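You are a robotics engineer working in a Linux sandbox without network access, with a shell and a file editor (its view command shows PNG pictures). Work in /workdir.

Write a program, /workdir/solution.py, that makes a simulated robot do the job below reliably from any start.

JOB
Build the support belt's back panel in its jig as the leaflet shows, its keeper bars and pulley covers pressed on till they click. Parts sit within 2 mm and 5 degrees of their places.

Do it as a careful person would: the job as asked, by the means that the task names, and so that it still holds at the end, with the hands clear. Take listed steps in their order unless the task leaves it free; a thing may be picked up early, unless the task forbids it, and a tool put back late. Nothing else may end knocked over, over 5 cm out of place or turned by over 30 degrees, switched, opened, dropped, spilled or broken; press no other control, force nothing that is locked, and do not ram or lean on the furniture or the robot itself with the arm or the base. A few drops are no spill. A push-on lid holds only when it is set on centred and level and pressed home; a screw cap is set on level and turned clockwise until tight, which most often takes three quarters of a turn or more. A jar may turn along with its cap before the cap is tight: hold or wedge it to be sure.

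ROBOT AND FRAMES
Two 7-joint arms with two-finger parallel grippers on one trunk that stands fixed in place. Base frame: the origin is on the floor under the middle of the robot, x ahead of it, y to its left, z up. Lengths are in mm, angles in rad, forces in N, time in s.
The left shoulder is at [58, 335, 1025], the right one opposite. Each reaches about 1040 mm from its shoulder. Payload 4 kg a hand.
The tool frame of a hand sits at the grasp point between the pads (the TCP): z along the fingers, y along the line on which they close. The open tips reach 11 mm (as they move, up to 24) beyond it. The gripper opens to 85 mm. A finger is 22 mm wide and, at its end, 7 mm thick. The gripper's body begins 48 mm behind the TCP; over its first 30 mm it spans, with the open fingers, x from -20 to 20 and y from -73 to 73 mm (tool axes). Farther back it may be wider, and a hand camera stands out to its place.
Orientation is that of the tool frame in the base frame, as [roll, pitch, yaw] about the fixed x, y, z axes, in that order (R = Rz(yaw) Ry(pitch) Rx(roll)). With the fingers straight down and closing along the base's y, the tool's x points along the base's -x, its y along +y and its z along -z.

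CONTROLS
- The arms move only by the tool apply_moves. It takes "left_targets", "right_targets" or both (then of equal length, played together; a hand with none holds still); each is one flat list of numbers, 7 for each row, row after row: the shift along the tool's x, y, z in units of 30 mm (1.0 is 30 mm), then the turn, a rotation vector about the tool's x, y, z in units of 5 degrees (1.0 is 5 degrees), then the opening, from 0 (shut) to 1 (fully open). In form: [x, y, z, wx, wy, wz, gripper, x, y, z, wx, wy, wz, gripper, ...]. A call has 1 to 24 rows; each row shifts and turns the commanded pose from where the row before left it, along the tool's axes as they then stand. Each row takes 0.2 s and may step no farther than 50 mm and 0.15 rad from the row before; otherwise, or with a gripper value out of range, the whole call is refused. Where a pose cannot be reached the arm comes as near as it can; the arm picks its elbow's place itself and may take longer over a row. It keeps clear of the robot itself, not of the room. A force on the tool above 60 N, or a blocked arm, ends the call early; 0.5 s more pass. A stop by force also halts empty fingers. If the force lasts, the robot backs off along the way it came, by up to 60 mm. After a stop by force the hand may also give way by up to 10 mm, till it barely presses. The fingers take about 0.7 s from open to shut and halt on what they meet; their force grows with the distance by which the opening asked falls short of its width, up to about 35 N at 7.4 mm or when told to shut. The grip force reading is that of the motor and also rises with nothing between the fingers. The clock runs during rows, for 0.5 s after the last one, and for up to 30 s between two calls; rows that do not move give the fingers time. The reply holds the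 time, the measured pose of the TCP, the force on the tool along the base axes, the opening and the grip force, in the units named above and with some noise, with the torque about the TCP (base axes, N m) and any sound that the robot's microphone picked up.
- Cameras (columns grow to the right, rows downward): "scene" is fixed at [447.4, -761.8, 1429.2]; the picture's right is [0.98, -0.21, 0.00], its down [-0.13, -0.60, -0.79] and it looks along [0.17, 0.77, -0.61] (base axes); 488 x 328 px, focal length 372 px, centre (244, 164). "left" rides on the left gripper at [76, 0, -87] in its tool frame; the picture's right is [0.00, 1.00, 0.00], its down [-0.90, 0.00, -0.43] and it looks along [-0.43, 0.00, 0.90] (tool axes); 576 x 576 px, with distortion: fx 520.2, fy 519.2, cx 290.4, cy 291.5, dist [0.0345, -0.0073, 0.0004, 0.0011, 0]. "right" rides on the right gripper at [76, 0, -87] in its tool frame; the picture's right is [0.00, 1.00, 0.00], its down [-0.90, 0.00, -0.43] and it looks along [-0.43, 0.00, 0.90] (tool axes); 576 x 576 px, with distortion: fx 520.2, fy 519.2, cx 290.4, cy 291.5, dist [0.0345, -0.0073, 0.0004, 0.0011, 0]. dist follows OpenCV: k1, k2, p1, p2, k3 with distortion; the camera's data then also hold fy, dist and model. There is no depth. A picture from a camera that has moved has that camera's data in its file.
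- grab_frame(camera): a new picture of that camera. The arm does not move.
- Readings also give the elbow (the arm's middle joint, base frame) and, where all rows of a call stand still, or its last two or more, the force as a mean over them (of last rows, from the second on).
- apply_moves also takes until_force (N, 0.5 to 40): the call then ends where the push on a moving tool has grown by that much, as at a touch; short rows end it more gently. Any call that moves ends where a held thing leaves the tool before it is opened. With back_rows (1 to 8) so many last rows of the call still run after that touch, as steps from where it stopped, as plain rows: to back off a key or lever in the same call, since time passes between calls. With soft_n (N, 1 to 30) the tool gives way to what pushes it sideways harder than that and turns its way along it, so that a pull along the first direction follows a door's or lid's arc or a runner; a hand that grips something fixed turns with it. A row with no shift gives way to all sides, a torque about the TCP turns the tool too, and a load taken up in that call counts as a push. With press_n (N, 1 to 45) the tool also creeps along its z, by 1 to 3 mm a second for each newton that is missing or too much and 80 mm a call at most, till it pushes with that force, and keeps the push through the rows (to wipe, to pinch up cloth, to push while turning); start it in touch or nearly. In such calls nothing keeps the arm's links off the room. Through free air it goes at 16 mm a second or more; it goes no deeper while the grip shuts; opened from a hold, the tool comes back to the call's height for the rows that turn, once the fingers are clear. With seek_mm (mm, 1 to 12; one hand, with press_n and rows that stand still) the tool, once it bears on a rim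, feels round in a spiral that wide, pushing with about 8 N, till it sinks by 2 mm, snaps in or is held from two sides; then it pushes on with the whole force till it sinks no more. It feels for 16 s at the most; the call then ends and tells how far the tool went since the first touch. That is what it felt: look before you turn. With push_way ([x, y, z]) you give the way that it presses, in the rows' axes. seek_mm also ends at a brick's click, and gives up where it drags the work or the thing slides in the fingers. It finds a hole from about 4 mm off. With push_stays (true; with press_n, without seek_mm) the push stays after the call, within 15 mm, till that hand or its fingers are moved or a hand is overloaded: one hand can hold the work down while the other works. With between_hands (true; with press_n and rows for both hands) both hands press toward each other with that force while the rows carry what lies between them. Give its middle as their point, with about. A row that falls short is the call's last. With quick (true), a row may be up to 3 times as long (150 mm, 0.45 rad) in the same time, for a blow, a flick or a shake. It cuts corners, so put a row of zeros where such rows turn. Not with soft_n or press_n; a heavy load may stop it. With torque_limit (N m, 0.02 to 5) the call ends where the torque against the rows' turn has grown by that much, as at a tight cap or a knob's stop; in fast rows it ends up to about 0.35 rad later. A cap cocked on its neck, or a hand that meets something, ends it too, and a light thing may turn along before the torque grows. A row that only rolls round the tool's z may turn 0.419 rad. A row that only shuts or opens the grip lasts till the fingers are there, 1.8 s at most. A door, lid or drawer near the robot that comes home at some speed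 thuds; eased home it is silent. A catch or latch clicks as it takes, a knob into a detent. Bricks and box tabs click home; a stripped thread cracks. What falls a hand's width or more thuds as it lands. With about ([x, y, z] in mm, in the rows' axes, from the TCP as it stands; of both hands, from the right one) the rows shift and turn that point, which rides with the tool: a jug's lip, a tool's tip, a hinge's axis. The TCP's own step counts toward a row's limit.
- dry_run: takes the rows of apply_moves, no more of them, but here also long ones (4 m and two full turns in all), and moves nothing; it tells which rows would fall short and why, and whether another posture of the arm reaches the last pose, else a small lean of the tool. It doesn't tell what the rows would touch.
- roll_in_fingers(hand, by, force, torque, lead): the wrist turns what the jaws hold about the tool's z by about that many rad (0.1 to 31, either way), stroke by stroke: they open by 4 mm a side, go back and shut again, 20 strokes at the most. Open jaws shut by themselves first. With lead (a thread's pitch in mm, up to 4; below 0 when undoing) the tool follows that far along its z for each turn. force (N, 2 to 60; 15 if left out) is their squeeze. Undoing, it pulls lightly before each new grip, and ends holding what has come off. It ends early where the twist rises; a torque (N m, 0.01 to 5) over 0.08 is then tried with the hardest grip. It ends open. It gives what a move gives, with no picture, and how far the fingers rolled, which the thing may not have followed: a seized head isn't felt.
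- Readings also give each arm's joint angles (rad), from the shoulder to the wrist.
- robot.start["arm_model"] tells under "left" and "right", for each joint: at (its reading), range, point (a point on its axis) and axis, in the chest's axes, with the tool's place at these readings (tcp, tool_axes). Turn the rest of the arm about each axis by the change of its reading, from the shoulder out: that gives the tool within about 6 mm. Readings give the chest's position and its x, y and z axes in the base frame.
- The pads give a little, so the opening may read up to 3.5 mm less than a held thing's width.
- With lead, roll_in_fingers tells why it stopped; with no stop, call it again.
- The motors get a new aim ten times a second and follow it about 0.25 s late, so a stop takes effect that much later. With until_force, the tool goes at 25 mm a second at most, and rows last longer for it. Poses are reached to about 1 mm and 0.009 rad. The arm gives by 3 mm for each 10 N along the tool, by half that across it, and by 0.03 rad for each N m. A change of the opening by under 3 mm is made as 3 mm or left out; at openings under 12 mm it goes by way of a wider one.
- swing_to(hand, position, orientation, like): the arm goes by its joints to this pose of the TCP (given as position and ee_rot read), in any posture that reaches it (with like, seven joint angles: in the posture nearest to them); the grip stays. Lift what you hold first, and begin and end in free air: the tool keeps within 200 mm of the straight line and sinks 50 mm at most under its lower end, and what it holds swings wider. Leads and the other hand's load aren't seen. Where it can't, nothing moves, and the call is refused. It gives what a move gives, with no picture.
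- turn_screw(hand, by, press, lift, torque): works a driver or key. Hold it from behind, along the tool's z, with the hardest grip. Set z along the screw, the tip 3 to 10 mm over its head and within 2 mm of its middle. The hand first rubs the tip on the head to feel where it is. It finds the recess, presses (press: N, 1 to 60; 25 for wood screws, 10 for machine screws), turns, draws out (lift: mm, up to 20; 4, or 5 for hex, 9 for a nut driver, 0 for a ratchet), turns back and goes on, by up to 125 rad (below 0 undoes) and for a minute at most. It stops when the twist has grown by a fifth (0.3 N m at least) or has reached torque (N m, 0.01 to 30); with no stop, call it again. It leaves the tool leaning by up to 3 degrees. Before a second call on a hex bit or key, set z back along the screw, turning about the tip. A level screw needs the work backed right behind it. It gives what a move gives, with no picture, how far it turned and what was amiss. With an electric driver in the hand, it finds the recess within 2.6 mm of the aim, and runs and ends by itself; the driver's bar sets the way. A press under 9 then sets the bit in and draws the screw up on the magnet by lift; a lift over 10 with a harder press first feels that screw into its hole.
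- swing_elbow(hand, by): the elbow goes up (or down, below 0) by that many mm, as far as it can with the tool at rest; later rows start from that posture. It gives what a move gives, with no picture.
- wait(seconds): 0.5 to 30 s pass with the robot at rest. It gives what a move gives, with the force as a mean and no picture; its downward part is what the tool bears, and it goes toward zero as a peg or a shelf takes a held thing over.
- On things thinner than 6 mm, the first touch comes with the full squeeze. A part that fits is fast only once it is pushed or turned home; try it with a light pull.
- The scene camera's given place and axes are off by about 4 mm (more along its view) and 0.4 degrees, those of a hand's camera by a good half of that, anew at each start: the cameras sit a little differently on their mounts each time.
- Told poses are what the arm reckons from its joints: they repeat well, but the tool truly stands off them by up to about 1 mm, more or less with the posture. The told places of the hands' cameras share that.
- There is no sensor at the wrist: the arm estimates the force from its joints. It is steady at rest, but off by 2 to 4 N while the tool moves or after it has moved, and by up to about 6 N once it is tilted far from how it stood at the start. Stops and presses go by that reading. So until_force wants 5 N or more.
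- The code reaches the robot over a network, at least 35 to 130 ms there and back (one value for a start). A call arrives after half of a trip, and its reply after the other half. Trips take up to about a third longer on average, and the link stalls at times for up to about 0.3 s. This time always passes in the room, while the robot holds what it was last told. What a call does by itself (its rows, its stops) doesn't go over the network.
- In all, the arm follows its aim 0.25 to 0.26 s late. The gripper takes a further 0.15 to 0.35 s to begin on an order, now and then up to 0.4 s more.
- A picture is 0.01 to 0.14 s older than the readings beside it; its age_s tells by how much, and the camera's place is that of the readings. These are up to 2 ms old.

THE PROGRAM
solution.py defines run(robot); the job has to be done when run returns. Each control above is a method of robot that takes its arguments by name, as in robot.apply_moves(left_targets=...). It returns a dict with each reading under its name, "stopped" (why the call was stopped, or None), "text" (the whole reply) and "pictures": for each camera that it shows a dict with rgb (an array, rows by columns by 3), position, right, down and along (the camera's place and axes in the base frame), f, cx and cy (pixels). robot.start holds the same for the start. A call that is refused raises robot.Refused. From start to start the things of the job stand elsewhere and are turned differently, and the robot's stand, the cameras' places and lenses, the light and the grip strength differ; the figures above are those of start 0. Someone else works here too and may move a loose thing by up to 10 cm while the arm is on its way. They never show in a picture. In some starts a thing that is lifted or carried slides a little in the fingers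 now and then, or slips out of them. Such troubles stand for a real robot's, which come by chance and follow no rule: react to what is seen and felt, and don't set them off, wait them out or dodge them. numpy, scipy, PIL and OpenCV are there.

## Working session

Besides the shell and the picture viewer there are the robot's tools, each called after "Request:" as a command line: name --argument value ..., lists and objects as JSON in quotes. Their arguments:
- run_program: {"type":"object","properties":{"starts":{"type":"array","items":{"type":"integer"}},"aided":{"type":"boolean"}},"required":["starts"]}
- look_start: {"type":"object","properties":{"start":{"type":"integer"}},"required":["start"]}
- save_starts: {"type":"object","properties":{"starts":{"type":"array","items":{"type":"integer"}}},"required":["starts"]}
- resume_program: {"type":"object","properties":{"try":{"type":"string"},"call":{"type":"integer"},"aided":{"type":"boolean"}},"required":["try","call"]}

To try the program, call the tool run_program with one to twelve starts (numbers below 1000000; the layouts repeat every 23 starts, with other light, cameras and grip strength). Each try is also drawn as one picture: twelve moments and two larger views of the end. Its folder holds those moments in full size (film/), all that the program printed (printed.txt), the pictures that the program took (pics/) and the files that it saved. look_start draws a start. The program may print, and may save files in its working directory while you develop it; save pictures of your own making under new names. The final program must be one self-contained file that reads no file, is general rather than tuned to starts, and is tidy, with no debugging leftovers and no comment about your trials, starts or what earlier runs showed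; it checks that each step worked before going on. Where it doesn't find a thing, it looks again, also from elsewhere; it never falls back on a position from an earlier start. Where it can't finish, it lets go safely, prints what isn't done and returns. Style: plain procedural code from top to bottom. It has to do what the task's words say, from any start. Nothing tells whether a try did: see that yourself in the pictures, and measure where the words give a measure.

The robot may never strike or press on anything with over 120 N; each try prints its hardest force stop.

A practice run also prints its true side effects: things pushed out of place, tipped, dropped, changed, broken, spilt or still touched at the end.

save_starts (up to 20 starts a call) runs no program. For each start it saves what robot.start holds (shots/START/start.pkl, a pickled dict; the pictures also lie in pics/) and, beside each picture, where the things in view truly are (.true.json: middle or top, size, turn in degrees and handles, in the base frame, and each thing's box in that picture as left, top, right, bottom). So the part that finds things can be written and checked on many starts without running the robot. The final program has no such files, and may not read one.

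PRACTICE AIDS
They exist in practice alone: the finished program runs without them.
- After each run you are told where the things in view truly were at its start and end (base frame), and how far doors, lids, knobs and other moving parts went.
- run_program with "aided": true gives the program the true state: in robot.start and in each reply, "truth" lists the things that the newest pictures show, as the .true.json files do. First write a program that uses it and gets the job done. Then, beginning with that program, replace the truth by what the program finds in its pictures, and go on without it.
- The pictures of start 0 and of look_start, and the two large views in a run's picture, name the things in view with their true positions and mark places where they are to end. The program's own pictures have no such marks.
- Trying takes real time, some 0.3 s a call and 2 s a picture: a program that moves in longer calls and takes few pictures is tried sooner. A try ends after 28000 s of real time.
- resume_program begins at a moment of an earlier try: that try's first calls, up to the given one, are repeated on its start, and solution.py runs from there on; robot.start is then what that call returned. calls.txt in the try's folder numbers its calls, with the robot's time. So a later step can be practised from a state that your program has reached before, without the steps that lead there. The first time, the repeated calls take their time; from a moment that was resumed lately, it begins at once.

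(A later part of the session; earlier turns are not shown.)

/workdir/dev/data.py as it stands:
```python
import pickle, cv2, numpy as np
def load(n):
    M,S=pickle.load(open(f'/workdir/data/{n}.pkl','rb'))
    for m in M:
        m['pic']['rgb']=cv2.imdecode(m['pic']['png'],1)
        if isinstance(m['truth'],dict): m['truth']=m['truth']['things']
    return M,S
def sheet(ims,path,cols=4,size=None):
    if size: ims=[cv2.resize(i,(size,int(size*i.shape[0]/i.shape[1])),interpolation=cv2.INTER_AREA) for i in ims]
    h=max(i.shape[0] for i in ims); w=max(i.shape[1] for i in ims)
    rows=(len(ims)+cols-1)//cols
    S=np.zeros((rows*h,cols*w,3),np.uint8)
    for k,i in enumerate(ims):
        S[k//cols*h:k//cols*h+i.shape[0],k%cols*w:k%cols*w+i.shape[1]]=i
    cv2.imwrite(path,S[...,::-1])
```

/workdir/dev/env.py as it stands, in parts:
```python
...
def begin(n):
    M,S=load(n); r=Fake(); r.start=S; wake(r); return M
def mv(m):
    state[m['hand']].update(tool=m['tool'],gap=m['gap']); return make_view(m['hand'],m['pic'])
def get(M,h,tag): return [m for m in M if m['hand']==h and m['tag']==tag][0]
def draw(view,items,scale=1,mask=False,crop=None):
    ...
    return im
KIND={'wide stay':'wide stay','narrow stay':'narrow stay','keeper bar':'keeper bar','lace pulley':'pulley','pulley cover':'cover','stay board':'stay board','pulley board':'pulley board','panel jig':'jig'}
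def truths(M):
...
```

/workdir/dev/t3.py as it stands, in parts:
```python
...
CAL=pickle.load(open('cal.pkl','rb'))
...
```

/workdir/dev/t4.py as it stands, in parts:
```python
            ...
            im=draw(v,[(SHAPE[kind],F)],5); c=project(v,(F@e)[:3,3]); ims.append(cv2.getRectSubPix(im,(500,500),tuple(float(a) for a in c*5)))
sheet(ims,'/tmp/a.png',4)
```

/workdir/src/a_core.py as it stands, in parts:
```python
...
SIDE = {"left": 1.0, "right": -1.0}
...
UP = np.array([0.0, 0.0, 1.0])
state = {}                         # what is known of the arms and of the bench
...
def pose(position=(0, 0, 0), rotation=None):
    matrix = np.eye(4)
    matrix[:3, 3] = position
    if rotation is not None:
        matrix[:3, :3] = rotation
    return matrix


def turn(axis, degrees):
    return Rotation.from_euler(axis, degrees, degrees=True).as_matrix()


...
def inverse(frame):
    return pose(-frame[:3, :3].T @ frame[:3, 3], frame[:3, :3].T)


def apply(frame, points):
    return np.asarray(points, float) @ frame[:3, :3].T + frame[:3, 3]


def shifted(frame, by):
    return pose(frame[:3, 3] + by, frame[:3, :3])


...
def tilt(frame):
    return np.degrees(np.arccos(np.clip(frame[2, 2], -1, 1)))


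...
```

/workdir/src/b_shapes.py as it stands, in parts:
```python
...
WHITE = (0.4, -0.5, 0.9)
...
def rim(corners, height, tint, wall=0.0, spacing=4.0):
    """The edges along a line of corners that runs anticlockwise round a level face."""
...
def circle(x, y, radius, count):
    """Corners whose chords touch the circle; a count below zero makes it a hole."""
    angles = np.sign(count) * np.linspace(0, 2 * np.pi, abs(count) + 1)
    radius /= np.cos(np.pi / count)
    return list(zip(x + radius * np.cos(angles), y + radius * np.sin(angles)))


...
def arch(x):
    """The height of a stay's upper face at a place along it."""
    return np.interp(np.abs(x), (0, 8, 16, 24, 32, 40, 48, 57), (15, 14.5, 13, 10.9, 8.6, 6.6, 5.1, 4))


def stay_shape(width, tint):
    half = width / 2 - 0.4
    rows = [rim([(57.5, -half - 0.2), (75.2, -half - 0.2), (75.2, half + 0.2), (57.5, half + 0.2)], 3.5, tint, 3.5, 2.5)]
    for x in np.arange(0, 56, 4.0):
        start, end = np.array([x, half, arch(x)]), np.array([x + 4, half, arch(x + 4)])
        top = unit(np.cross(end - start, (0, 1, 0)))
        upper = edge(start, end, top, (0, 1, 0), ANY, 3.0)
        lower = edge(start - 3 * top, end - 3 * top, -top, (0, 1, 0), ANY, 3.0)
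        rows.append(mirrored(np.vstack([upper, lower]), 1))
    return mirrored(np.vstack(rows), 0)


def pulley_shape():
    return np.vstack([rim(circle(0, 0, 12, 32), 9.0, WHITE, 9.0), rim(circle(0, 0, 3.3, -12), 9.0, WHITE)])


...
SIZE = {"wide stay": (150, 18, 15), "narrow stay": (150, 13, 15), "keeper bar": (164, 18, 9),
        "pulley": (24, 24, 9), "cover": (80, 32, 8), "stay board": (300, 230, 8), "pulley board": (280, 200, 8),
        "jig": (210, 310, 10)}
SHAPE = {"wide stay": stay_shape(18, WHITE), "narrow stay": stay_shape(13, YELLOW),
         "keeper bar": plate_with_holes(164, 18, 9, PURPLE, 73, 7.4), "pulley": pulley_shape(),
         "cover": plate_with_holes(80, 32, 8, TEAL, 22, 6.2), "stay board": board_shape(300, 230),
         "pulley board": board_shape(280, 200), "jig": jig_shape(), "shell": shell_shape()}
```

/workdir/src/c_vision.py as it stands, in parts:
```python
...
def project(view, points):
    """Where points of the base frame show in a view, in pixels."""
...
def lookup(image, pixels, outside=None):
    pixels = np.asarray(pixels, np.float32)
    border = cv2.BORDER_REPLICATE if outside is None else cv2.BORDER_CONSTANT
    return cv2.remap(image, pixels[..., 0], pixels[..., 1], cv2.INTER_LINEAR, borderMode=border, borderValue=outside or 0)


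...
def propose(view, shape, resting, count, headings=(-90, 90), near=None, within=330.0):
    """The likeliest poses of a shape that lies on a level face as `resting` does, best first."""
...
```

```bash
cd /workdir; python - <<'E'
s=open('src/b_shapes.py').read()
s=s.replace("(15, 14.5, 13, 10.9, 8.6, 6.6, 5.1, 4)","(14.5, 14, 12.5, 10.4, 8.1, 6.1, 4.7, 3.8)").replace("3.5, tint, 3.5, 2.5)","3.1, tint, 3.1, 2.5)")
s=s.replace("rim(circle(0, 0, 12, 32), 9.0, WHITE, 9.0), rim(circle(0, 0, 3.3, -12), 9.0, WHITE)","rim(circle(0, 0, 12, 32), 9.5, WHITE, 9.0), rim(circle(0, 0, 3.3, -10), 10.0, WHITE)")
s=s.replace("TEAL, 22, 6.2)","TEAL, 22, 5.8)").replace("PURPLE, 73, 7.4)","PURPLE, 73, 6.9)")
open('src/b_shapes.py','w').write(s)
E
cd dev; cat > t5.py <<'E'
from env import *
from t3 import CAL,tpose
KS={'left':{'wide stay':2,'narrow stay':2,'keeper bar':2,'stay board':1},'right':{'pulley':4,'cover':2,'pulley board':1}}
import collections
S=collections.defaultdict(lambda:([],[]))
for n in range(46,69):
    M=begin(n)
    for h in SIDE:
        state[h]['mount_error'],J,_=CAL[n,h]
        V=[mv(get(M,h,f'survey{i}')) for i in (0,1)]
        T=truths([get(M,h,f'survey{i}') for i in (0,1)])
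        t0=time.process_time()
        for kind,c in KS[h].items():
            got=[]
            for v in V:
                for G,sc in propose(v,SHAPE[kind],pose((0,0,J[2,3]+(0 if 'board' in kind else 8))),c+3,headings=(0,1) if kind=='pulley' else (-90,90)):
                    F,s=fit(SHAPE[kind],G,V,(4,4,4,15,15 if kind=='pulley' else 4,4))
                    if not any(np.linalg.norm(F[:3,3]-g[0][:3,3])<3 and g[1]>=s for g in got):
                        got=[g for g in got if np.linalg.norm(F[:3,3]-g[0][:3,3])>=3]+[(F,s,sc)]
            used=set()
            for k in T[kind]:
                d=[np.linalg.norm(apply(g[0],(0,0,SIZE[kind][2]/2))-k['centre']) for g in got]; i=int(np.argmin(d))
                if d[i]>4 or got[i][1]<.6 or abs(tilt(got[i][0])-k['tilt'])>4: print(n,kind,k['centre'],k['tilt'],'d %.1f s %.2f sc %.2f tilt %.0f'%(d[i],got[i][1],got[i][2],tilt(got[i][0])))
                if d[i]<6: used.add(i); S[kind][0].append(got[i][1:])
            for i,g in enumerate(got):
                if i not in used:
                    S[kind][1].append(g[1:])
                    if g[1]>.55 and 'stay' not in kind: print('   FP',n,kind,g[0][:3,3],'%.2f %.2f'%g[1:])
for k,(a,b) in S.items(): print(k,'true',np.percentile(a,[0,5,50],axis=0).T.ravel(),'false',np.percentile(b,[50,95,100],axis=0).T.ravel())
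print(time.process_time()-t0)
E
python t5.py
```

```text
46 pulley [763.0, -177.0, 751.0] 41 d 2.8 s 0.46 sc 0.62 tilt 12
46 pulley [574.0, -183.0, 752.0] 0 d 1.5 s 0.88 sc 0.96 tilt 5
   FP 46 pulley board [754.28 -50.69 739.47] 0.75 0.48
   FP 46 pulley board [723.91 -12.32 741.1 ] 0.76 0.46
   FP 46 pulley board [969.37 -60.78 740.01] 0.70 0.40
47 pulley [609.0, -167.0, 750.0] 38 d 3.4 s 0.67 sc 0.79 tilt 7
47 cover [765.0, -197.0, 752.0] 0 d 2.2 s 0.81 sc 0.84 tilt 8
   FP 47 pulley board [804.19 -49.9  739.92] 0.68 0.48
   FP 47 pulley board [773.76 -11.62 740.75] 0.77 0.45
48 pulley [540.0, -327.0, 751.0] 41 d 1.3 s 0.66 sc 0.75 tilt 10
   FP 48 pulley board [ 754.92 -150.09  739.83] 0.65 0.47
   FP 48 pulley board [ 725.09 -110.84  740.03] 0.72 0.44
   FP 48 pulley board [1014.57 -240.91  739.51] 0.72 0.39
   FP 48 pulley board [ 969.54 -205.39  739.56] 0.72 0.39
   FP 49 keeper bar [846.94 309.76 740.75] 0.74 0.47
49 pulley [535.0, -216.0, 744.0] 0 d 8.9 s 0.85 sc 0.94 tilt 2
49 pulley [545.0, -283.0, 750.0] 33 d 4.0 s 0.75 sc 0.84 tilt 4
49 pulley [558.0, -370.0, 752.0] 0 d 3.7 s 0.86 sc 0.96 tilt 5
   FP 49 pulley [ 535.14 -219.04  747.9 ] 0.85 0.94
   FP 49 pulley [ 553.73 -371.25  745.29] 0.80 0.39
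49 cover [729.0, -284.0, 752.0] 0 d 1.8 s 0.80 sc 0.86 tilt 6
   FP 49 pulley board [ 753.52 -100.49  739.95] 0.69 0.47
   FP 49 pulley board [723.2  -61.76 741.  ] 0.76 0.45
   FP 49 pulley board [ 984.31 -145.52  740.01] 0.57 0.36
50 pulley [554.0, -383.0, 752.0] 0 d 2.9 s 0.86 sc 0.97 tilt 6
   FP 50 pulley [ 559.47 -309.41  743.7 ] 0.86 0.40
50 cover [790.0, -280.0, 752.0] 0 d 2.6 s 0.79 sc 0.85 tilt 12
   FP 50 pulley board [753.77 -95.38 738.7 ] 0.70 0.48
   FP 50 pulley board [718.87 -63.61 742.58] 0.64 0.45
   FP 50 pulley board [1014.43 -171.66  738.26] 0.72 0.40
   FP 50 pulley board [ 971.75 -135.83  738.75] 0.72 0.40
51 cover [793.0, -188.0, 752.0] 0 d 1.8 s 0.84 sc 0.88 tilt 6
   FP 51 pulley board [753.36  -0.15 739.18] 0.68 0.47
   FP 51 pulley board [717.56  33.44 744.57] 0.63 0.46
   FP 51 pulley board [1040.36  -88.57  739.5 ] 0.58 0.40
   FP 52 keeper bar [762.93 371.56 747.15] 0.56 0.47
52 pulley [656.0, -278.0, 750.0] 33 d 2.3 s 0.63 sc 0.74 tilt 2
   FP 52 pulley board [ 754.5  -152.11  740.1 ] 0.66 0.47
   FP 52 pulley board [ 721.41 -116.74  740.27] 0.63 0.45
   FP 52 pulley board [ 986.25 -211.14  739.98] 0.73 0.41
53 keeper bar [760.0, 291.0, 752.0] 0 d 1.8 s 0.87 sc 0.90 tilt 4
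53 pulley [563.0, -384.0, 752.0] 0 d 3.2 s 0.86 sc 0.42 tilt 16
53 pulley [546.0, -249.0, 751.0] 39 d 2.6 s 0.69 sc 0.77 tilt 9
   FP 53 pulley [ 561.74 -385.06  751.24] 0.89 0.97
   FP 53 pulley board [ 754.83 -102.2   740.57] 0.69 0.48
   FP 53 pulley board [721.14 -67.12 741.15] 0.62 0.46
   FP 53 pulley board [ 989.53 -139.96  740.11] 0.66 0.39
   FP 53 pulley board [1030.04 -182.09  740.47] 0.65 0.39
54 keeper bar [760.0, 180.0, 752.0] 0 d 2.4 s 0.83 sc 0.92 tilt 5
54 keeper bar [532.0, 231.0, 749.0] 38 d 1.7 s 0.75 sc 0.74 tilt 4
   FP 54 keeper bar [531.77 287.87 746.85] 0.63 0.49
54 cover [546.0, -296.0, 750.0] 22 d 4.2 s 0.77 sc 0.87 tilt 9
   FP 54 pulley board [ 754.67 -146.37  740.3 ] 0.69 0.47
   FP 54 pulley board [ 961.28 -142.81  740.04] 0.72 0.39
55 keeper bar [728.0, 375.0, 752.0] 0 d 1.9 s 0.85 sc 0.94 tilt 4
55 pulley [560.0, -225.0, 752.0] 0 d 2.5 s 0.87 sc 0.96 tilt 8
   FP 55 pulley [ 556.72 -224.78  744.22] 0.79 0.43
   FP 55 pulley board [755.04  -2.26 739.52] 0.69 0.48
   FP 55 pulley board [721.2   33.13 740.66] 0.68 0.46
   FP 55 pulley board [987.61 -48.89 739.01] 0.76 0.40
   FP 55 pulley board [1028.88  -84.72  738.91] 0.77 0.40
56 pulley [540.0, -155.0, 744.0] 0 d 7.6 s 0.96 sc 0.96 tilt 4
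   FP 56 pulley [ 542.64 -155.51  746.77] 0.96 0.96
56 cover [810.0, -220.0, 752.0] 0 d 0.6 s 0.87 sc 0.86 tilt 5
   FP 56 pulley board [755.85  -0.84 740.24] 0.67 0.47
   FP 56 pulley board [727.    38.84 739.59] 0.75 0.45
   FP 56 pulley board [976.09 -47.   740.18] 0.69 0.41
   FP 56 pulley board [1018.2   -89.89  739.9 ] 0.70 0.41
57 pulley [564.0, -121.0, 744.0] 0 d 5.2 s 0.87 sc 0.95 tilt 6
   FP 57 pulley board [754.04   1.58 739.87] 0.68 0.47
   FP 57 pulley board [724.54  39.72 738.84] 0.76 0.46
   FP 57 pulley board [713.49  41.11 739.87] 0.67 0.41
   FP 57 pulley board [977.13 -88.63 739.68] 0.83 0.44
   FP 57 pulley board [1018.44 -125.69  739.92] 0.83 0.44
58 pulley [686.0, -239.0, 752.0] 0 d 2.0 s 0.90 sc 0.45 tilt 4
58 pulley [551.0, -384.0, 752.0] 0 d 3.6 s 0.86 sc 0.97 tilt 6
58 cover [754.0, -258.0, 752.0] 0 d 1.3 s 0.78 sc 0.84 tilt 8
   FP 58 pulley board [755.48 -98.5  739.88] 0.70 0.47
   FP 58 pulley board [725.42 -59.45 740.39] 0.77 0.45
   FP 58 pulley board [1002.37 -184.44  740.06] 0.80 0.41
   FP 58 pulley board [1048.28 -217.23  739.61] 0.80 0.41
59 pulley [544.0, -255.0, 752.0] 0 d 1.9 s 0.88 sc 0.97 tilt 8
   FP 59 pulley board [755.17 -99.82 739.05] 0.61 0.47
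   FP 59 pulley board [725.33 -60.79 738.72] 0.70 0.45
   FP 59 pulley board [1003.06 -118.1   739.17] 0.85 0.39
   FP 59 pulley board [966.36 -75.4  738.63] 0.84 0.38
60 wide stay [696.0, 94.0, 749.0] 90 d 102.9 s 0.43 sc 0.60 tilt 17
60 pulley [576.0, -258.0, 744.0] 0 d 5.3 s 0.91 sc 0.95 tilt 2
60 pulley [552.0, -367.0, 752.0] 0 d 2.3 s 0.86 sc 0.96 tilt 4
60 pulley [546.0, -315.0, 750.0] 37 d 1.6 s 0.70 sc 0.75 tilt 4
60 cover [797.0, -309.0, 752.0] 0 d 4.3 s 0.75 sc 0.83 tilt 3
60 cover [640.0, -410.0, 752.0] 0 d 4.0 s 0.90 sc 0.88 tilt 1
   FP 60 pulley board [ 751.75 -148.96  737.42] 0.65 0.47
   FP 60 pulley board [ 997.15 -262.42  737.29] 0.75 0.45
   FP 60 pulley board [ 959.67 -219.35  737.21] 0.76 0.45
61 keeper bar [757.0, 216.0, 752.0] 0 d 1.9 s 0.82 sc 0.92 tilt 5
   FP 61 pulley board [ 754.83 -146.95  739.05] 0.69 0.48
   FP 61 pulley board [ 725.72 -109.77  738.46] 0.74 0.45
   FP 61 pulley board [ 714.21 -107.72  738.8 ] 0.66 0.43
   FP 61 pulley board [ 977.07 -193.27  738.92] 0.76 0.41
   FP 61 pulley board [1016.51 -235.09  738.37] 0.75 0.41
62 keeper bar [757.0, 282.0, 752.0] 0 d 1.5 s 0.81 sc 0.80 tilt 4
62 pulley [542.0, -225.0, 749.0] 24 d 4.4 s 0.74 sc 0.89 tilt 9
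62 pulley [553.0, -352.0, 752.0] 0 d 3.0 s 0.89 sc 0.96 tilt 4
   FP 62 pulley board [752.61 -99.52 739.28] 0.66 0.47
   FP 62 pulley board [722.12 -60.31 740.79] 0.75 0.46
   FP 62 pulley board [1030.82 -211.59  738.72] 0.64 0.41
   FP 62 pulley board [ 987.39 -175.78  738.93] 0.62 0.41
   FP 63 pulley board [754.62 -46.88 740.55] 0.69 0.48
   FP 63 pulley board [724.16  -9.58 741.83] 0.77 0.47
   FP 63 pulley board [1030.57 -120.78  740.26] 0.65 0.39
64 keeper bar [746.0, 224.0, 752.0] 0 d 0.9 s 0.88 sc 0.94 tilt 4
64 pulley [552.0, -359.0, 752.0] 0 d 4.7 s 0.89 sc 0.96 tilt 5
64 pulley [643.0, -304.0, 752.0] 0 d 3.6 s 0.90 sc 0.96 tilt 4
64 cover [588.0, -423.0, 752.0] 0 d 2.9 s 0.90 sc 0.92 tilt 5
   FP 64 pulley board [ 757.63 -151.21  741.57] 0.69 0.48
   FP 64 pulley board [ 727.94 -110.15  741.39] 0.77 0.46
   FP 64 pulley board [ 962.34 -126.27  741.3 ] 0.84 0.39
65 keeper bar [769.0, 257.0, 752.0] 0 d 2.1 s 0.85 sc 0.92 tilt 5
65 cover [540.0, -265.0, 751.0] 13 d 1.1 s 0.78 sc 0.91 tilt 4
   FP 65 pulley board [ 753.96 -100.74  739.38] 0.68 0.47
   FP 65 pulley board [724.77 -59.49 738.67] 0.75 0.45
   FP 65 pulley board [ 975.03 -160.11  739.72] 0.69 0.40
   FP 65 pulley board [1015.35 -200.09  739.79] 0.70 0.40
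66 pulley [544.0, -165.0, 744.0] 0 d 8.3 s 0.88 sc 0.96 tilt 8
66 pulley [581.0, -117.0, 744.0] 0 d 5.3 s 0.89 sc 0.96 tilt 5
   FP 66 pulley [ 544.93 -165.35  747.75] 0.88 0.96
   FP 66 pulley board [753.84   0.85 739.82] 0.69 0.47
   FP 66 pulley board [723.3   39.32 741.4 ] 0.77 0.46
67 keeper bar [779.0, 215.0, 752.0] 0 d 2.6 s 0.91 sc 0.76 tilt 6
67 keeper bar [723.0, 425.0, 750.0] 33 d 2.2 s 0.78 sc 0.85 tilt 4
67 cover [547.0, -219.0, 752.0] 10 d 3.9 s 0.76 sc 0.36 tilt 6
   FP 67 pulley board [755.3  -48.07 739.45] 0.68 0.47
   FP 67 pulley board [724.88 -10.49 740.64] 0.75 0.45
   FP 67 pulley board [1021.55 -154.35  738.71] 0.73 0.41
   FP 67 pulley board [ 984.88 -112.05  739.13] 0.73 0.41
68 keeper bar [748.0, 191.0, 752.0] 0 d 1.4 s 0.87 sc 0.93 tilt 4
68 cover [776.0, -322.0, 752.0] 0 d 1.2 s 0.77 sc 0.79 tilt 12
   FP 68 pulley board [ 754.17 -149.25  739.58] 0.69 0.47
   FP 68 pulley board [ 719.36 -115.59  743.2 ] 0.60 0.44
   FP 68 pulley board [ 964.34 -178.79  739.55] 0.74 0.40
   FP 68 pulley board [ 999.13 -224.47  739.41] 0.74 0.40
wide stay true [0.75 0.79 0.85 0.61 0.63 0.74] false [0.55 0.65 0.73 0.71 0.83 0.87]
narrow stay true [0.75 0.76 0.82 0.54 0.61 0.79] false [0.35 0.58 0.65 0.47 0.55 0.66]
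keeper bar true [0.75 0.76 0.85 0.45 0.71 0.88] false [0.45 0.54 0.74 0.45 0.49 0.53]
stay board true [0.67 0.75 0.86 0.65 0.65 0.78] false [0.45 0.78 0.87 0.44 0.47 0.65]
pulley true [0.46 0.69 0.9  0.41 0.65 0.96] false [0.29 0.42 0.96 0.37 0.44 0.97]
cover true [0.75 0.77 0.89 0.36 0.72 0.88] false [0.36 0.41 0.44 0.36 0.4  0.43]
pulley board true [0.83 0.83 0.87 0.66 0.69 0.8 ] false [0.67 0.8  0.85 0.45 0.48 0.53]
1.4872928620000039
```

```bash
cd /workdir/dev; cat > t6.py <<'E'
from env import *
from t3 import CAL,tpose
import collections
PATCH={"wide stay":[(62,3,3),(70,3,3)],"narrow stay":[(62,2,3),(70,2,3)],"keeper bar":[(20,3,9),(55,3,9)],"pulley":[(7,3,9),(3,7,9)],"cover":[(10,8,8),(32,8,8)]}
C=collections.defaultdict(list); E=collections.defaultdict(list)
def starts(kind,G):
    L,W,H=SIZE[kind]; out=[]
    p=np.degrees(np.arcsin(min(13/L,.55)))
    top=pose((0,0,H))
    for dz,r,q in [(0,0,0),(-8,0,0),(0,30,0),(0,-30,0),(-1,0,p),(-1,0,-p)]+([(0,a,b) for a in (24,-24) for b in (24,-24)] if kind=='pulley' else []):
        out.append(shifted(G@top@pose(rotation=turn('xy',(r,q)))@inverse(top),UP*dz))
    return out
for n in range(46,69):
    M=begin(n)
    for h in SIDE:
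        state[h]['mount_error'],J,_=CAL[n,h]; off=J[:3,3]-[*truths(M)['jig'][0]['centre'][:2],740]
        t=get(M,h,'survey1')['truth']
        for i,k in enumerate(t):
            ms=[m for m in M if m['hand']==h and m['tag'].startswith(f'close {i} ')]
            if not ms: continue
            kind=KIND[k['name']]; V=[mv(m) for m in ms]
            rest=pose((0,0,J[2,3]+8)); hd=(0,1) if kind=='pulley' else (-90,90)
            if k['tilt']>60: rest=pose((0,7,J[2,3]+9),turn('x',90)); hd=(0,360)
            G,sc=propose(V[0],SHAPE[kind],rest,1,hd,near=np.array(k['centre']),within=15)[0]
            R=[fit(SHAPE[kind],S,V,(4,4,4,15,15,5)) for S in (starts(kind,G) if k['tilt']<60 else [G])]
            b=int(np.argmax([r[1] for r in R])); F,s=R[b]
            d=apply(F,(0,0,SIZE[kind][2]/2))-off-k['centre']
            E[kind].append([*d,tilt(F)-k['tilt'],s,sc])
            if k['tilt']>0 or np.linalg.norm(d)>2.5 or tilt(F)>3: print(n,kind,k['centre'],k['tilt'],d,'tilt %.1f s %.2f sc %.2f'%(tilt(F),s,sc),b,np.array([r[1] for r in R]))
            P=np.array([(a*x,b*y,z) for x,y,z in PATCH[kind] for a in (1,-1) for b in (1,-1)])
            col=np.median(lookup(V[0]['image'],project(V[0],apply(F,P))[None])[0],0); c=col/col.mean()
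            C[kind].append([c@YELLOW,c@WHITE,c@PURPLE,c@TEAL,np.ptp(c),col.mean()])
for kind in C:
    print(kind); print(np.percentile(C[kind],[0,50,100],axis=0)); print(np.percentile(E[kind],[0,50,100],axis=0))
E
python t6.py
```

```text
46 pulley [763.0, -177.0, 751.0] 41 [-0.12  0.29  0.29] tilt 35.0 s 0.72 sc 0.89 9 [0.45 0.43 0.43 0.72 0.32 0.37 0.39 0.42 0.71 0.72]
47 keeper bar [868.0, 399.0, 752.0] 16 [ 0.07 -0.57 -0.16] tilt 17.2 s 0.83 sc 0.91 3 [0.83 0.83 0.83 0.83 0.83 0.83]
47 pulley [609.0, -167.0, 750.0] 38 [0.35 0.06 0.54] tilt 31.9 s 0.69 sc 0.91 9 [0.46 0.42 0.47 0.4  0.41 0.69 0.46 0.44 0.41 0.69]
48 pulley [563.0, -265.0, 748.0] 21 [-0.16  0.28  1.57] tilt 21.4 s 0.90 sc 0.98 0 [0.9  0.9  0.52 0.9  0.9  0.49 0.9  0.48 0.89 0.89]
48 pulley [540.0, -327.0, 751.0] 41 [-0.18  0.82  0.79] tilt 34.1 s 0.67 sc 0.82 5 [0.42 0.43 0.43 0.44 0.44 0.67 0.45 0.46 0.43 0.44]
49 keeper bar [843.0, 307.0, 752.0] 12 [-0.46  0.23  0.12] tilt 13.7 s 0.90 sc 0.96 3 [0.9 0.9 0.9 0.9 0.9 0.9]
49 pulley [545.0, -283.0, 750.0] 33 [0.42 0.58 1.29] tilt 33.1 s 0.73 sc 0.92 5 [0.48 0.41 0.46 0.41 0.46 0.73 0.46 0.45 0.39 0.43]
52 pulley [656.0, -278.0, 750.0] 33 [-0.08  0.61  0.7 ] tilt 33.1 s 0.81 sc 0.92 8 [0.61 0.49 0.48 0.79 0.48 0.49 0.47 0.49 0.81 0.76]
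53 pulley [546.0, -249.0, 751.0] 39 [ 0.65  0.86 -0.29] tilt 33.5 s 0.71 sc 0.89 5 [0.5  0.47 0.52 0.45 0.49 0.71 0.49 0.5  0.5  0.45]
54 keeper bar [532.0, 231.0, 749.0] 38 [ 1.37 -0.35  0.31] tilt 1.5 s 0.57 sc 0.80 2 [0.55 0.55 0.57 0.47 0.56 0.55]
54 cover [546.0, -296.0, 750.0] 22 [-0.96 -0.94 -0.35] tilt 24.3 s 0.80 sc 0.77 2 [0.62 0.61 0.8  0.36 0.62 0.62]
59 wide stay [597.0, 356.0, 754.0] 14 [ 0.12  0.77 -0.5 ] tilt 13.2 s 0.88 sc 0.91 1 [0.88 0.88 0.88 0.88 0.88 0.88]
59 keeper bar [845.0, 318.0, 752.0] 7 [-0.25  0.02  0.38] tilt 6.1 s 0.92 sc 0.95 4 [0.91 0.92 0.91 0.92 0.92 0.91]
60 wide stay [696.0, 94.0, 749.0] 90 [-1.68  0.93  0.11] tilt 93.9 s 0.45 sc 0.95 0 [0.45]
60 pulley [576.0, -258.0, 744.0] 0 [-0.98  0.77  2.17] tilt 2.4 s 0.88 sc 0.97 4 [0.88 0.87 0.88 0.88 0.88 0.87 0.88 0.87 0.88 0.88]
60 pulley [552.0, -367.0, 752.0] 0 [-0.53  1.33  2.8 ] tilt 0.8 s 0.86 sc 0.97 3 [0.85 0.86 0.85 0.86 0.86 0.86 0.86 0.84 0.85 0.86]
60 pulley [546.0, -315.0, 750.0] 37 [-0.78  1.54  2.42] tilt 37.2 s 0.74 sc 0.85 5 [0.48 0.48 0.46 0.47 0.47 0.74 0.48 0.46 0.48 0.46]
62 pulley [542.0, -225.0, 749.0] 24 [-0.22  1.22  0.31] tilt 21.7 s 0.73 sc 0.95 5 [0.54 0.51 0.54 0.71 0.51 0.73 0.47 0.61 0.49 0.73]
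64 pulley [552.0, -359.0, 752.0] 0 [ 0.33 -0.15  0.22] tilt 3.4 s 0.86 sc 0.97 6 [0.83 0.83 0.83 0.83 0.82 0.83 0.86 0.86 0.83 0.85]
65 cover [540.0, -265.0, 751.0] 13 [-0.44  0.41  0.55] tilt 13.3 s 0.90 sc 0.93 3 [0.74 0.73 0.74 0.9  0.73 0.74]
66 keeper bar [824.0, 417.0, 752.0] 9 [-0.17 -0.63  0.52] tilt 8.1 s 0.82 sc 0.89 3 [0.82 0.82 0.82 0.82 0.82 0.82]
67 keeper bar [723.0, 425.0, 750.0] 33 [-0.01  0.64  0.78] tilt 32.1 s 0.75 sc 0.87 3 [0.52 0.49 0.52 0.75 0.52 0.51]
67 cover [547.0, -219.0, 752.0] 10 [ 0.38  0.03 -0.28] tilt 10.3 s 0.91 sc 0.92 2 [0.9  0.9  0.91 0.9  0.9  0.9 ]
wide stay
[[  0.     0.74  -0.03  -0.09   0.   162.52]
 [  0.04   0.77  -0.01  -0.04   0.07 228.44]
 [  0.08   0.8    0.    -0.     0.15 254.42]]
[[-1.68 -0.73 -0.5  -0.83  0.45  0.81]
 [-0.02  0.27  0.13  0.54  0.84  0.87]
 [ 0.85  1.27  0.64  3.88  0.9   0.95]]
narrow stay
[[  0.32   0.25  -0.28  -0.55   0.48 118.83]
 [  0.57   0.35  -0.23  -0.43   0.89 170.03]
 [  0.73   0.55  -0.14  -0.22   1.15 212.5 ]]
[[-1.23 -0.85  0.19  0.03  0.74  0.82]
 [ 0.14  0.22  0.56  0.21  0.81  0.86]
 [ 1.03  1.29  0.93  0.81  0.85  0.91]]
keeper bar
[[ -0.09   0.95   0.2   -0.52   0.34  76.87]
 [ -0.03   1.17   0.45  -0.36   0.67 124.33]
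 [  0.03   1.25   0.57  -0.2    0.9  192.66]]
[[ -1.15  -0.82  -0.16 -36.47   0.57   0.8 ]
 [ -0.13   0.16   0.89   0.41   0.9    0.93]
 [  1.37   1.13   1.44   1.87   0.94   0.96]]
pulley
[[ -0.08   0.74  -0.04  -0.11   0.   160.78]
 [  0.05   0.77  -0.01  -0.04   0.09 218.  ]
 [  0.11   0.8    0.01   0.13   0.19 254.81]]
[[-0.98 -0.72 -0.29 -6.87  0.67  0.82]
 [-0.19  0.27  1.37  1.18  0.89  0.97]
 [ 0.67  1.54  2.8   3.43  0.93  0.98]]
cover
[[ -0.3    0.57  -0.45   0.31   0.45  83.87]
 [ -0.21   0.65  -0.31   0.52   0.69 128.04]
 [ -0.08   0.73  -0.21   0.7    0.95 180.45]]
[[-0.96 -0.94 -0.36  0.09  0.8   0.77]
 [-0.08  0.3   0.42  0.34  0.9   0.94]
 [ 1.11  1.19  0.83  2.25  0.94  0.97]]
```

```bash
cd /workdir/dev; cat > t7.py <<'E'
from env import *
from t3 import CAL,tpose
exec(open('t6.py').read().split('for n in range(46,69)')[0].split('import collections')[1].replace('C=collections.defaultdict(list); E=collections.defaultdict(list)',''))
ims=[]
for n,h,name,lo in ((54,'left','keeper bar',30),(60,'left','wide stay',60),(46,'right','lace pulley',30),(48,'right','lace pulley',30)):
    M=begin(n); state[h]['mount_error'],J,_=CAL[n,h]
    t=get(M,h,'survey1')['truth']
    for i,k in enumerate(t):
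        if k['name']!=name or k['tilt']<lo: continue
        ms=[m for m in M if m['hand']==h and m['tag'].startswith(f'close {i} ')]
        kind=KIND[k['name']]; V=[mv(m) for m in ms]; print(k)
        rest=pose((0,0,J[2,3]+8)); hd=(0,1) if kind=='pulley' else (-90,90)
        if k['tilt']>60: rest=pose((0,7,J[2,3]+9),turn('x',90)); hd=(0,360)
        G,sc=propose(V[0],SHAPE[kind],rest,1,hd,near=np.array(k['centre']),within=15)[0]
        R=[fit(SHAPE[kind],S,V,(4,4,4,15,15,5)) for S in (starts(kind,G) if k['tilt']<60 else [G])]
        b=int(np.argmax([r[1] for r in R])); F,s=R[b]
        for v in V:
            sc=5 if kind=='pulley' else 3
            im=draw(v,[(SHAPE[kind],F)],sc); c=project(v,apply(F,(0 if kind=='pulley' else 45,0,5))); ims.append(cv2.getRectSubPix(im,(500,500),tuple(float(a) for a in c*sc)))
sheet(ims,'/tmp/a.png',4)
E
python t7.py
```

```text
{'name': 'keeper bar', 'centre': [532.0, 231.0, 749.0], 'size': [164.0, 18.0, 9.0], 'yaw': -88.0, 'tilt': 38, 'foot_top_z': [740.0, 758.0]}
{'name': 'wide stay', 'centre': [696.0, 94.0, 749.0], 'size': [18.0, 150.0, 15.0], 'yaw': 91.0, 'tilt': 90, 'foot_top_z': [740.0, 758.0]}
{'name': 'lace pulley', 'centre': [763.0, -177.0, 751.0], 'size': [24.0, 24.0, 9.0], 'yaw': -161.0, 'tilt': 41, 'foot_top_z': [737.0, 764.0]}
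{'name': 'lace pulley', 'centre': [540.0, -327.0, 751.0], 'size': [24.0, 24.0, 9.0], 'yaw': 83.0, 'tilt': 41, 'foot_top_z': [739.0, 763.0]}
```

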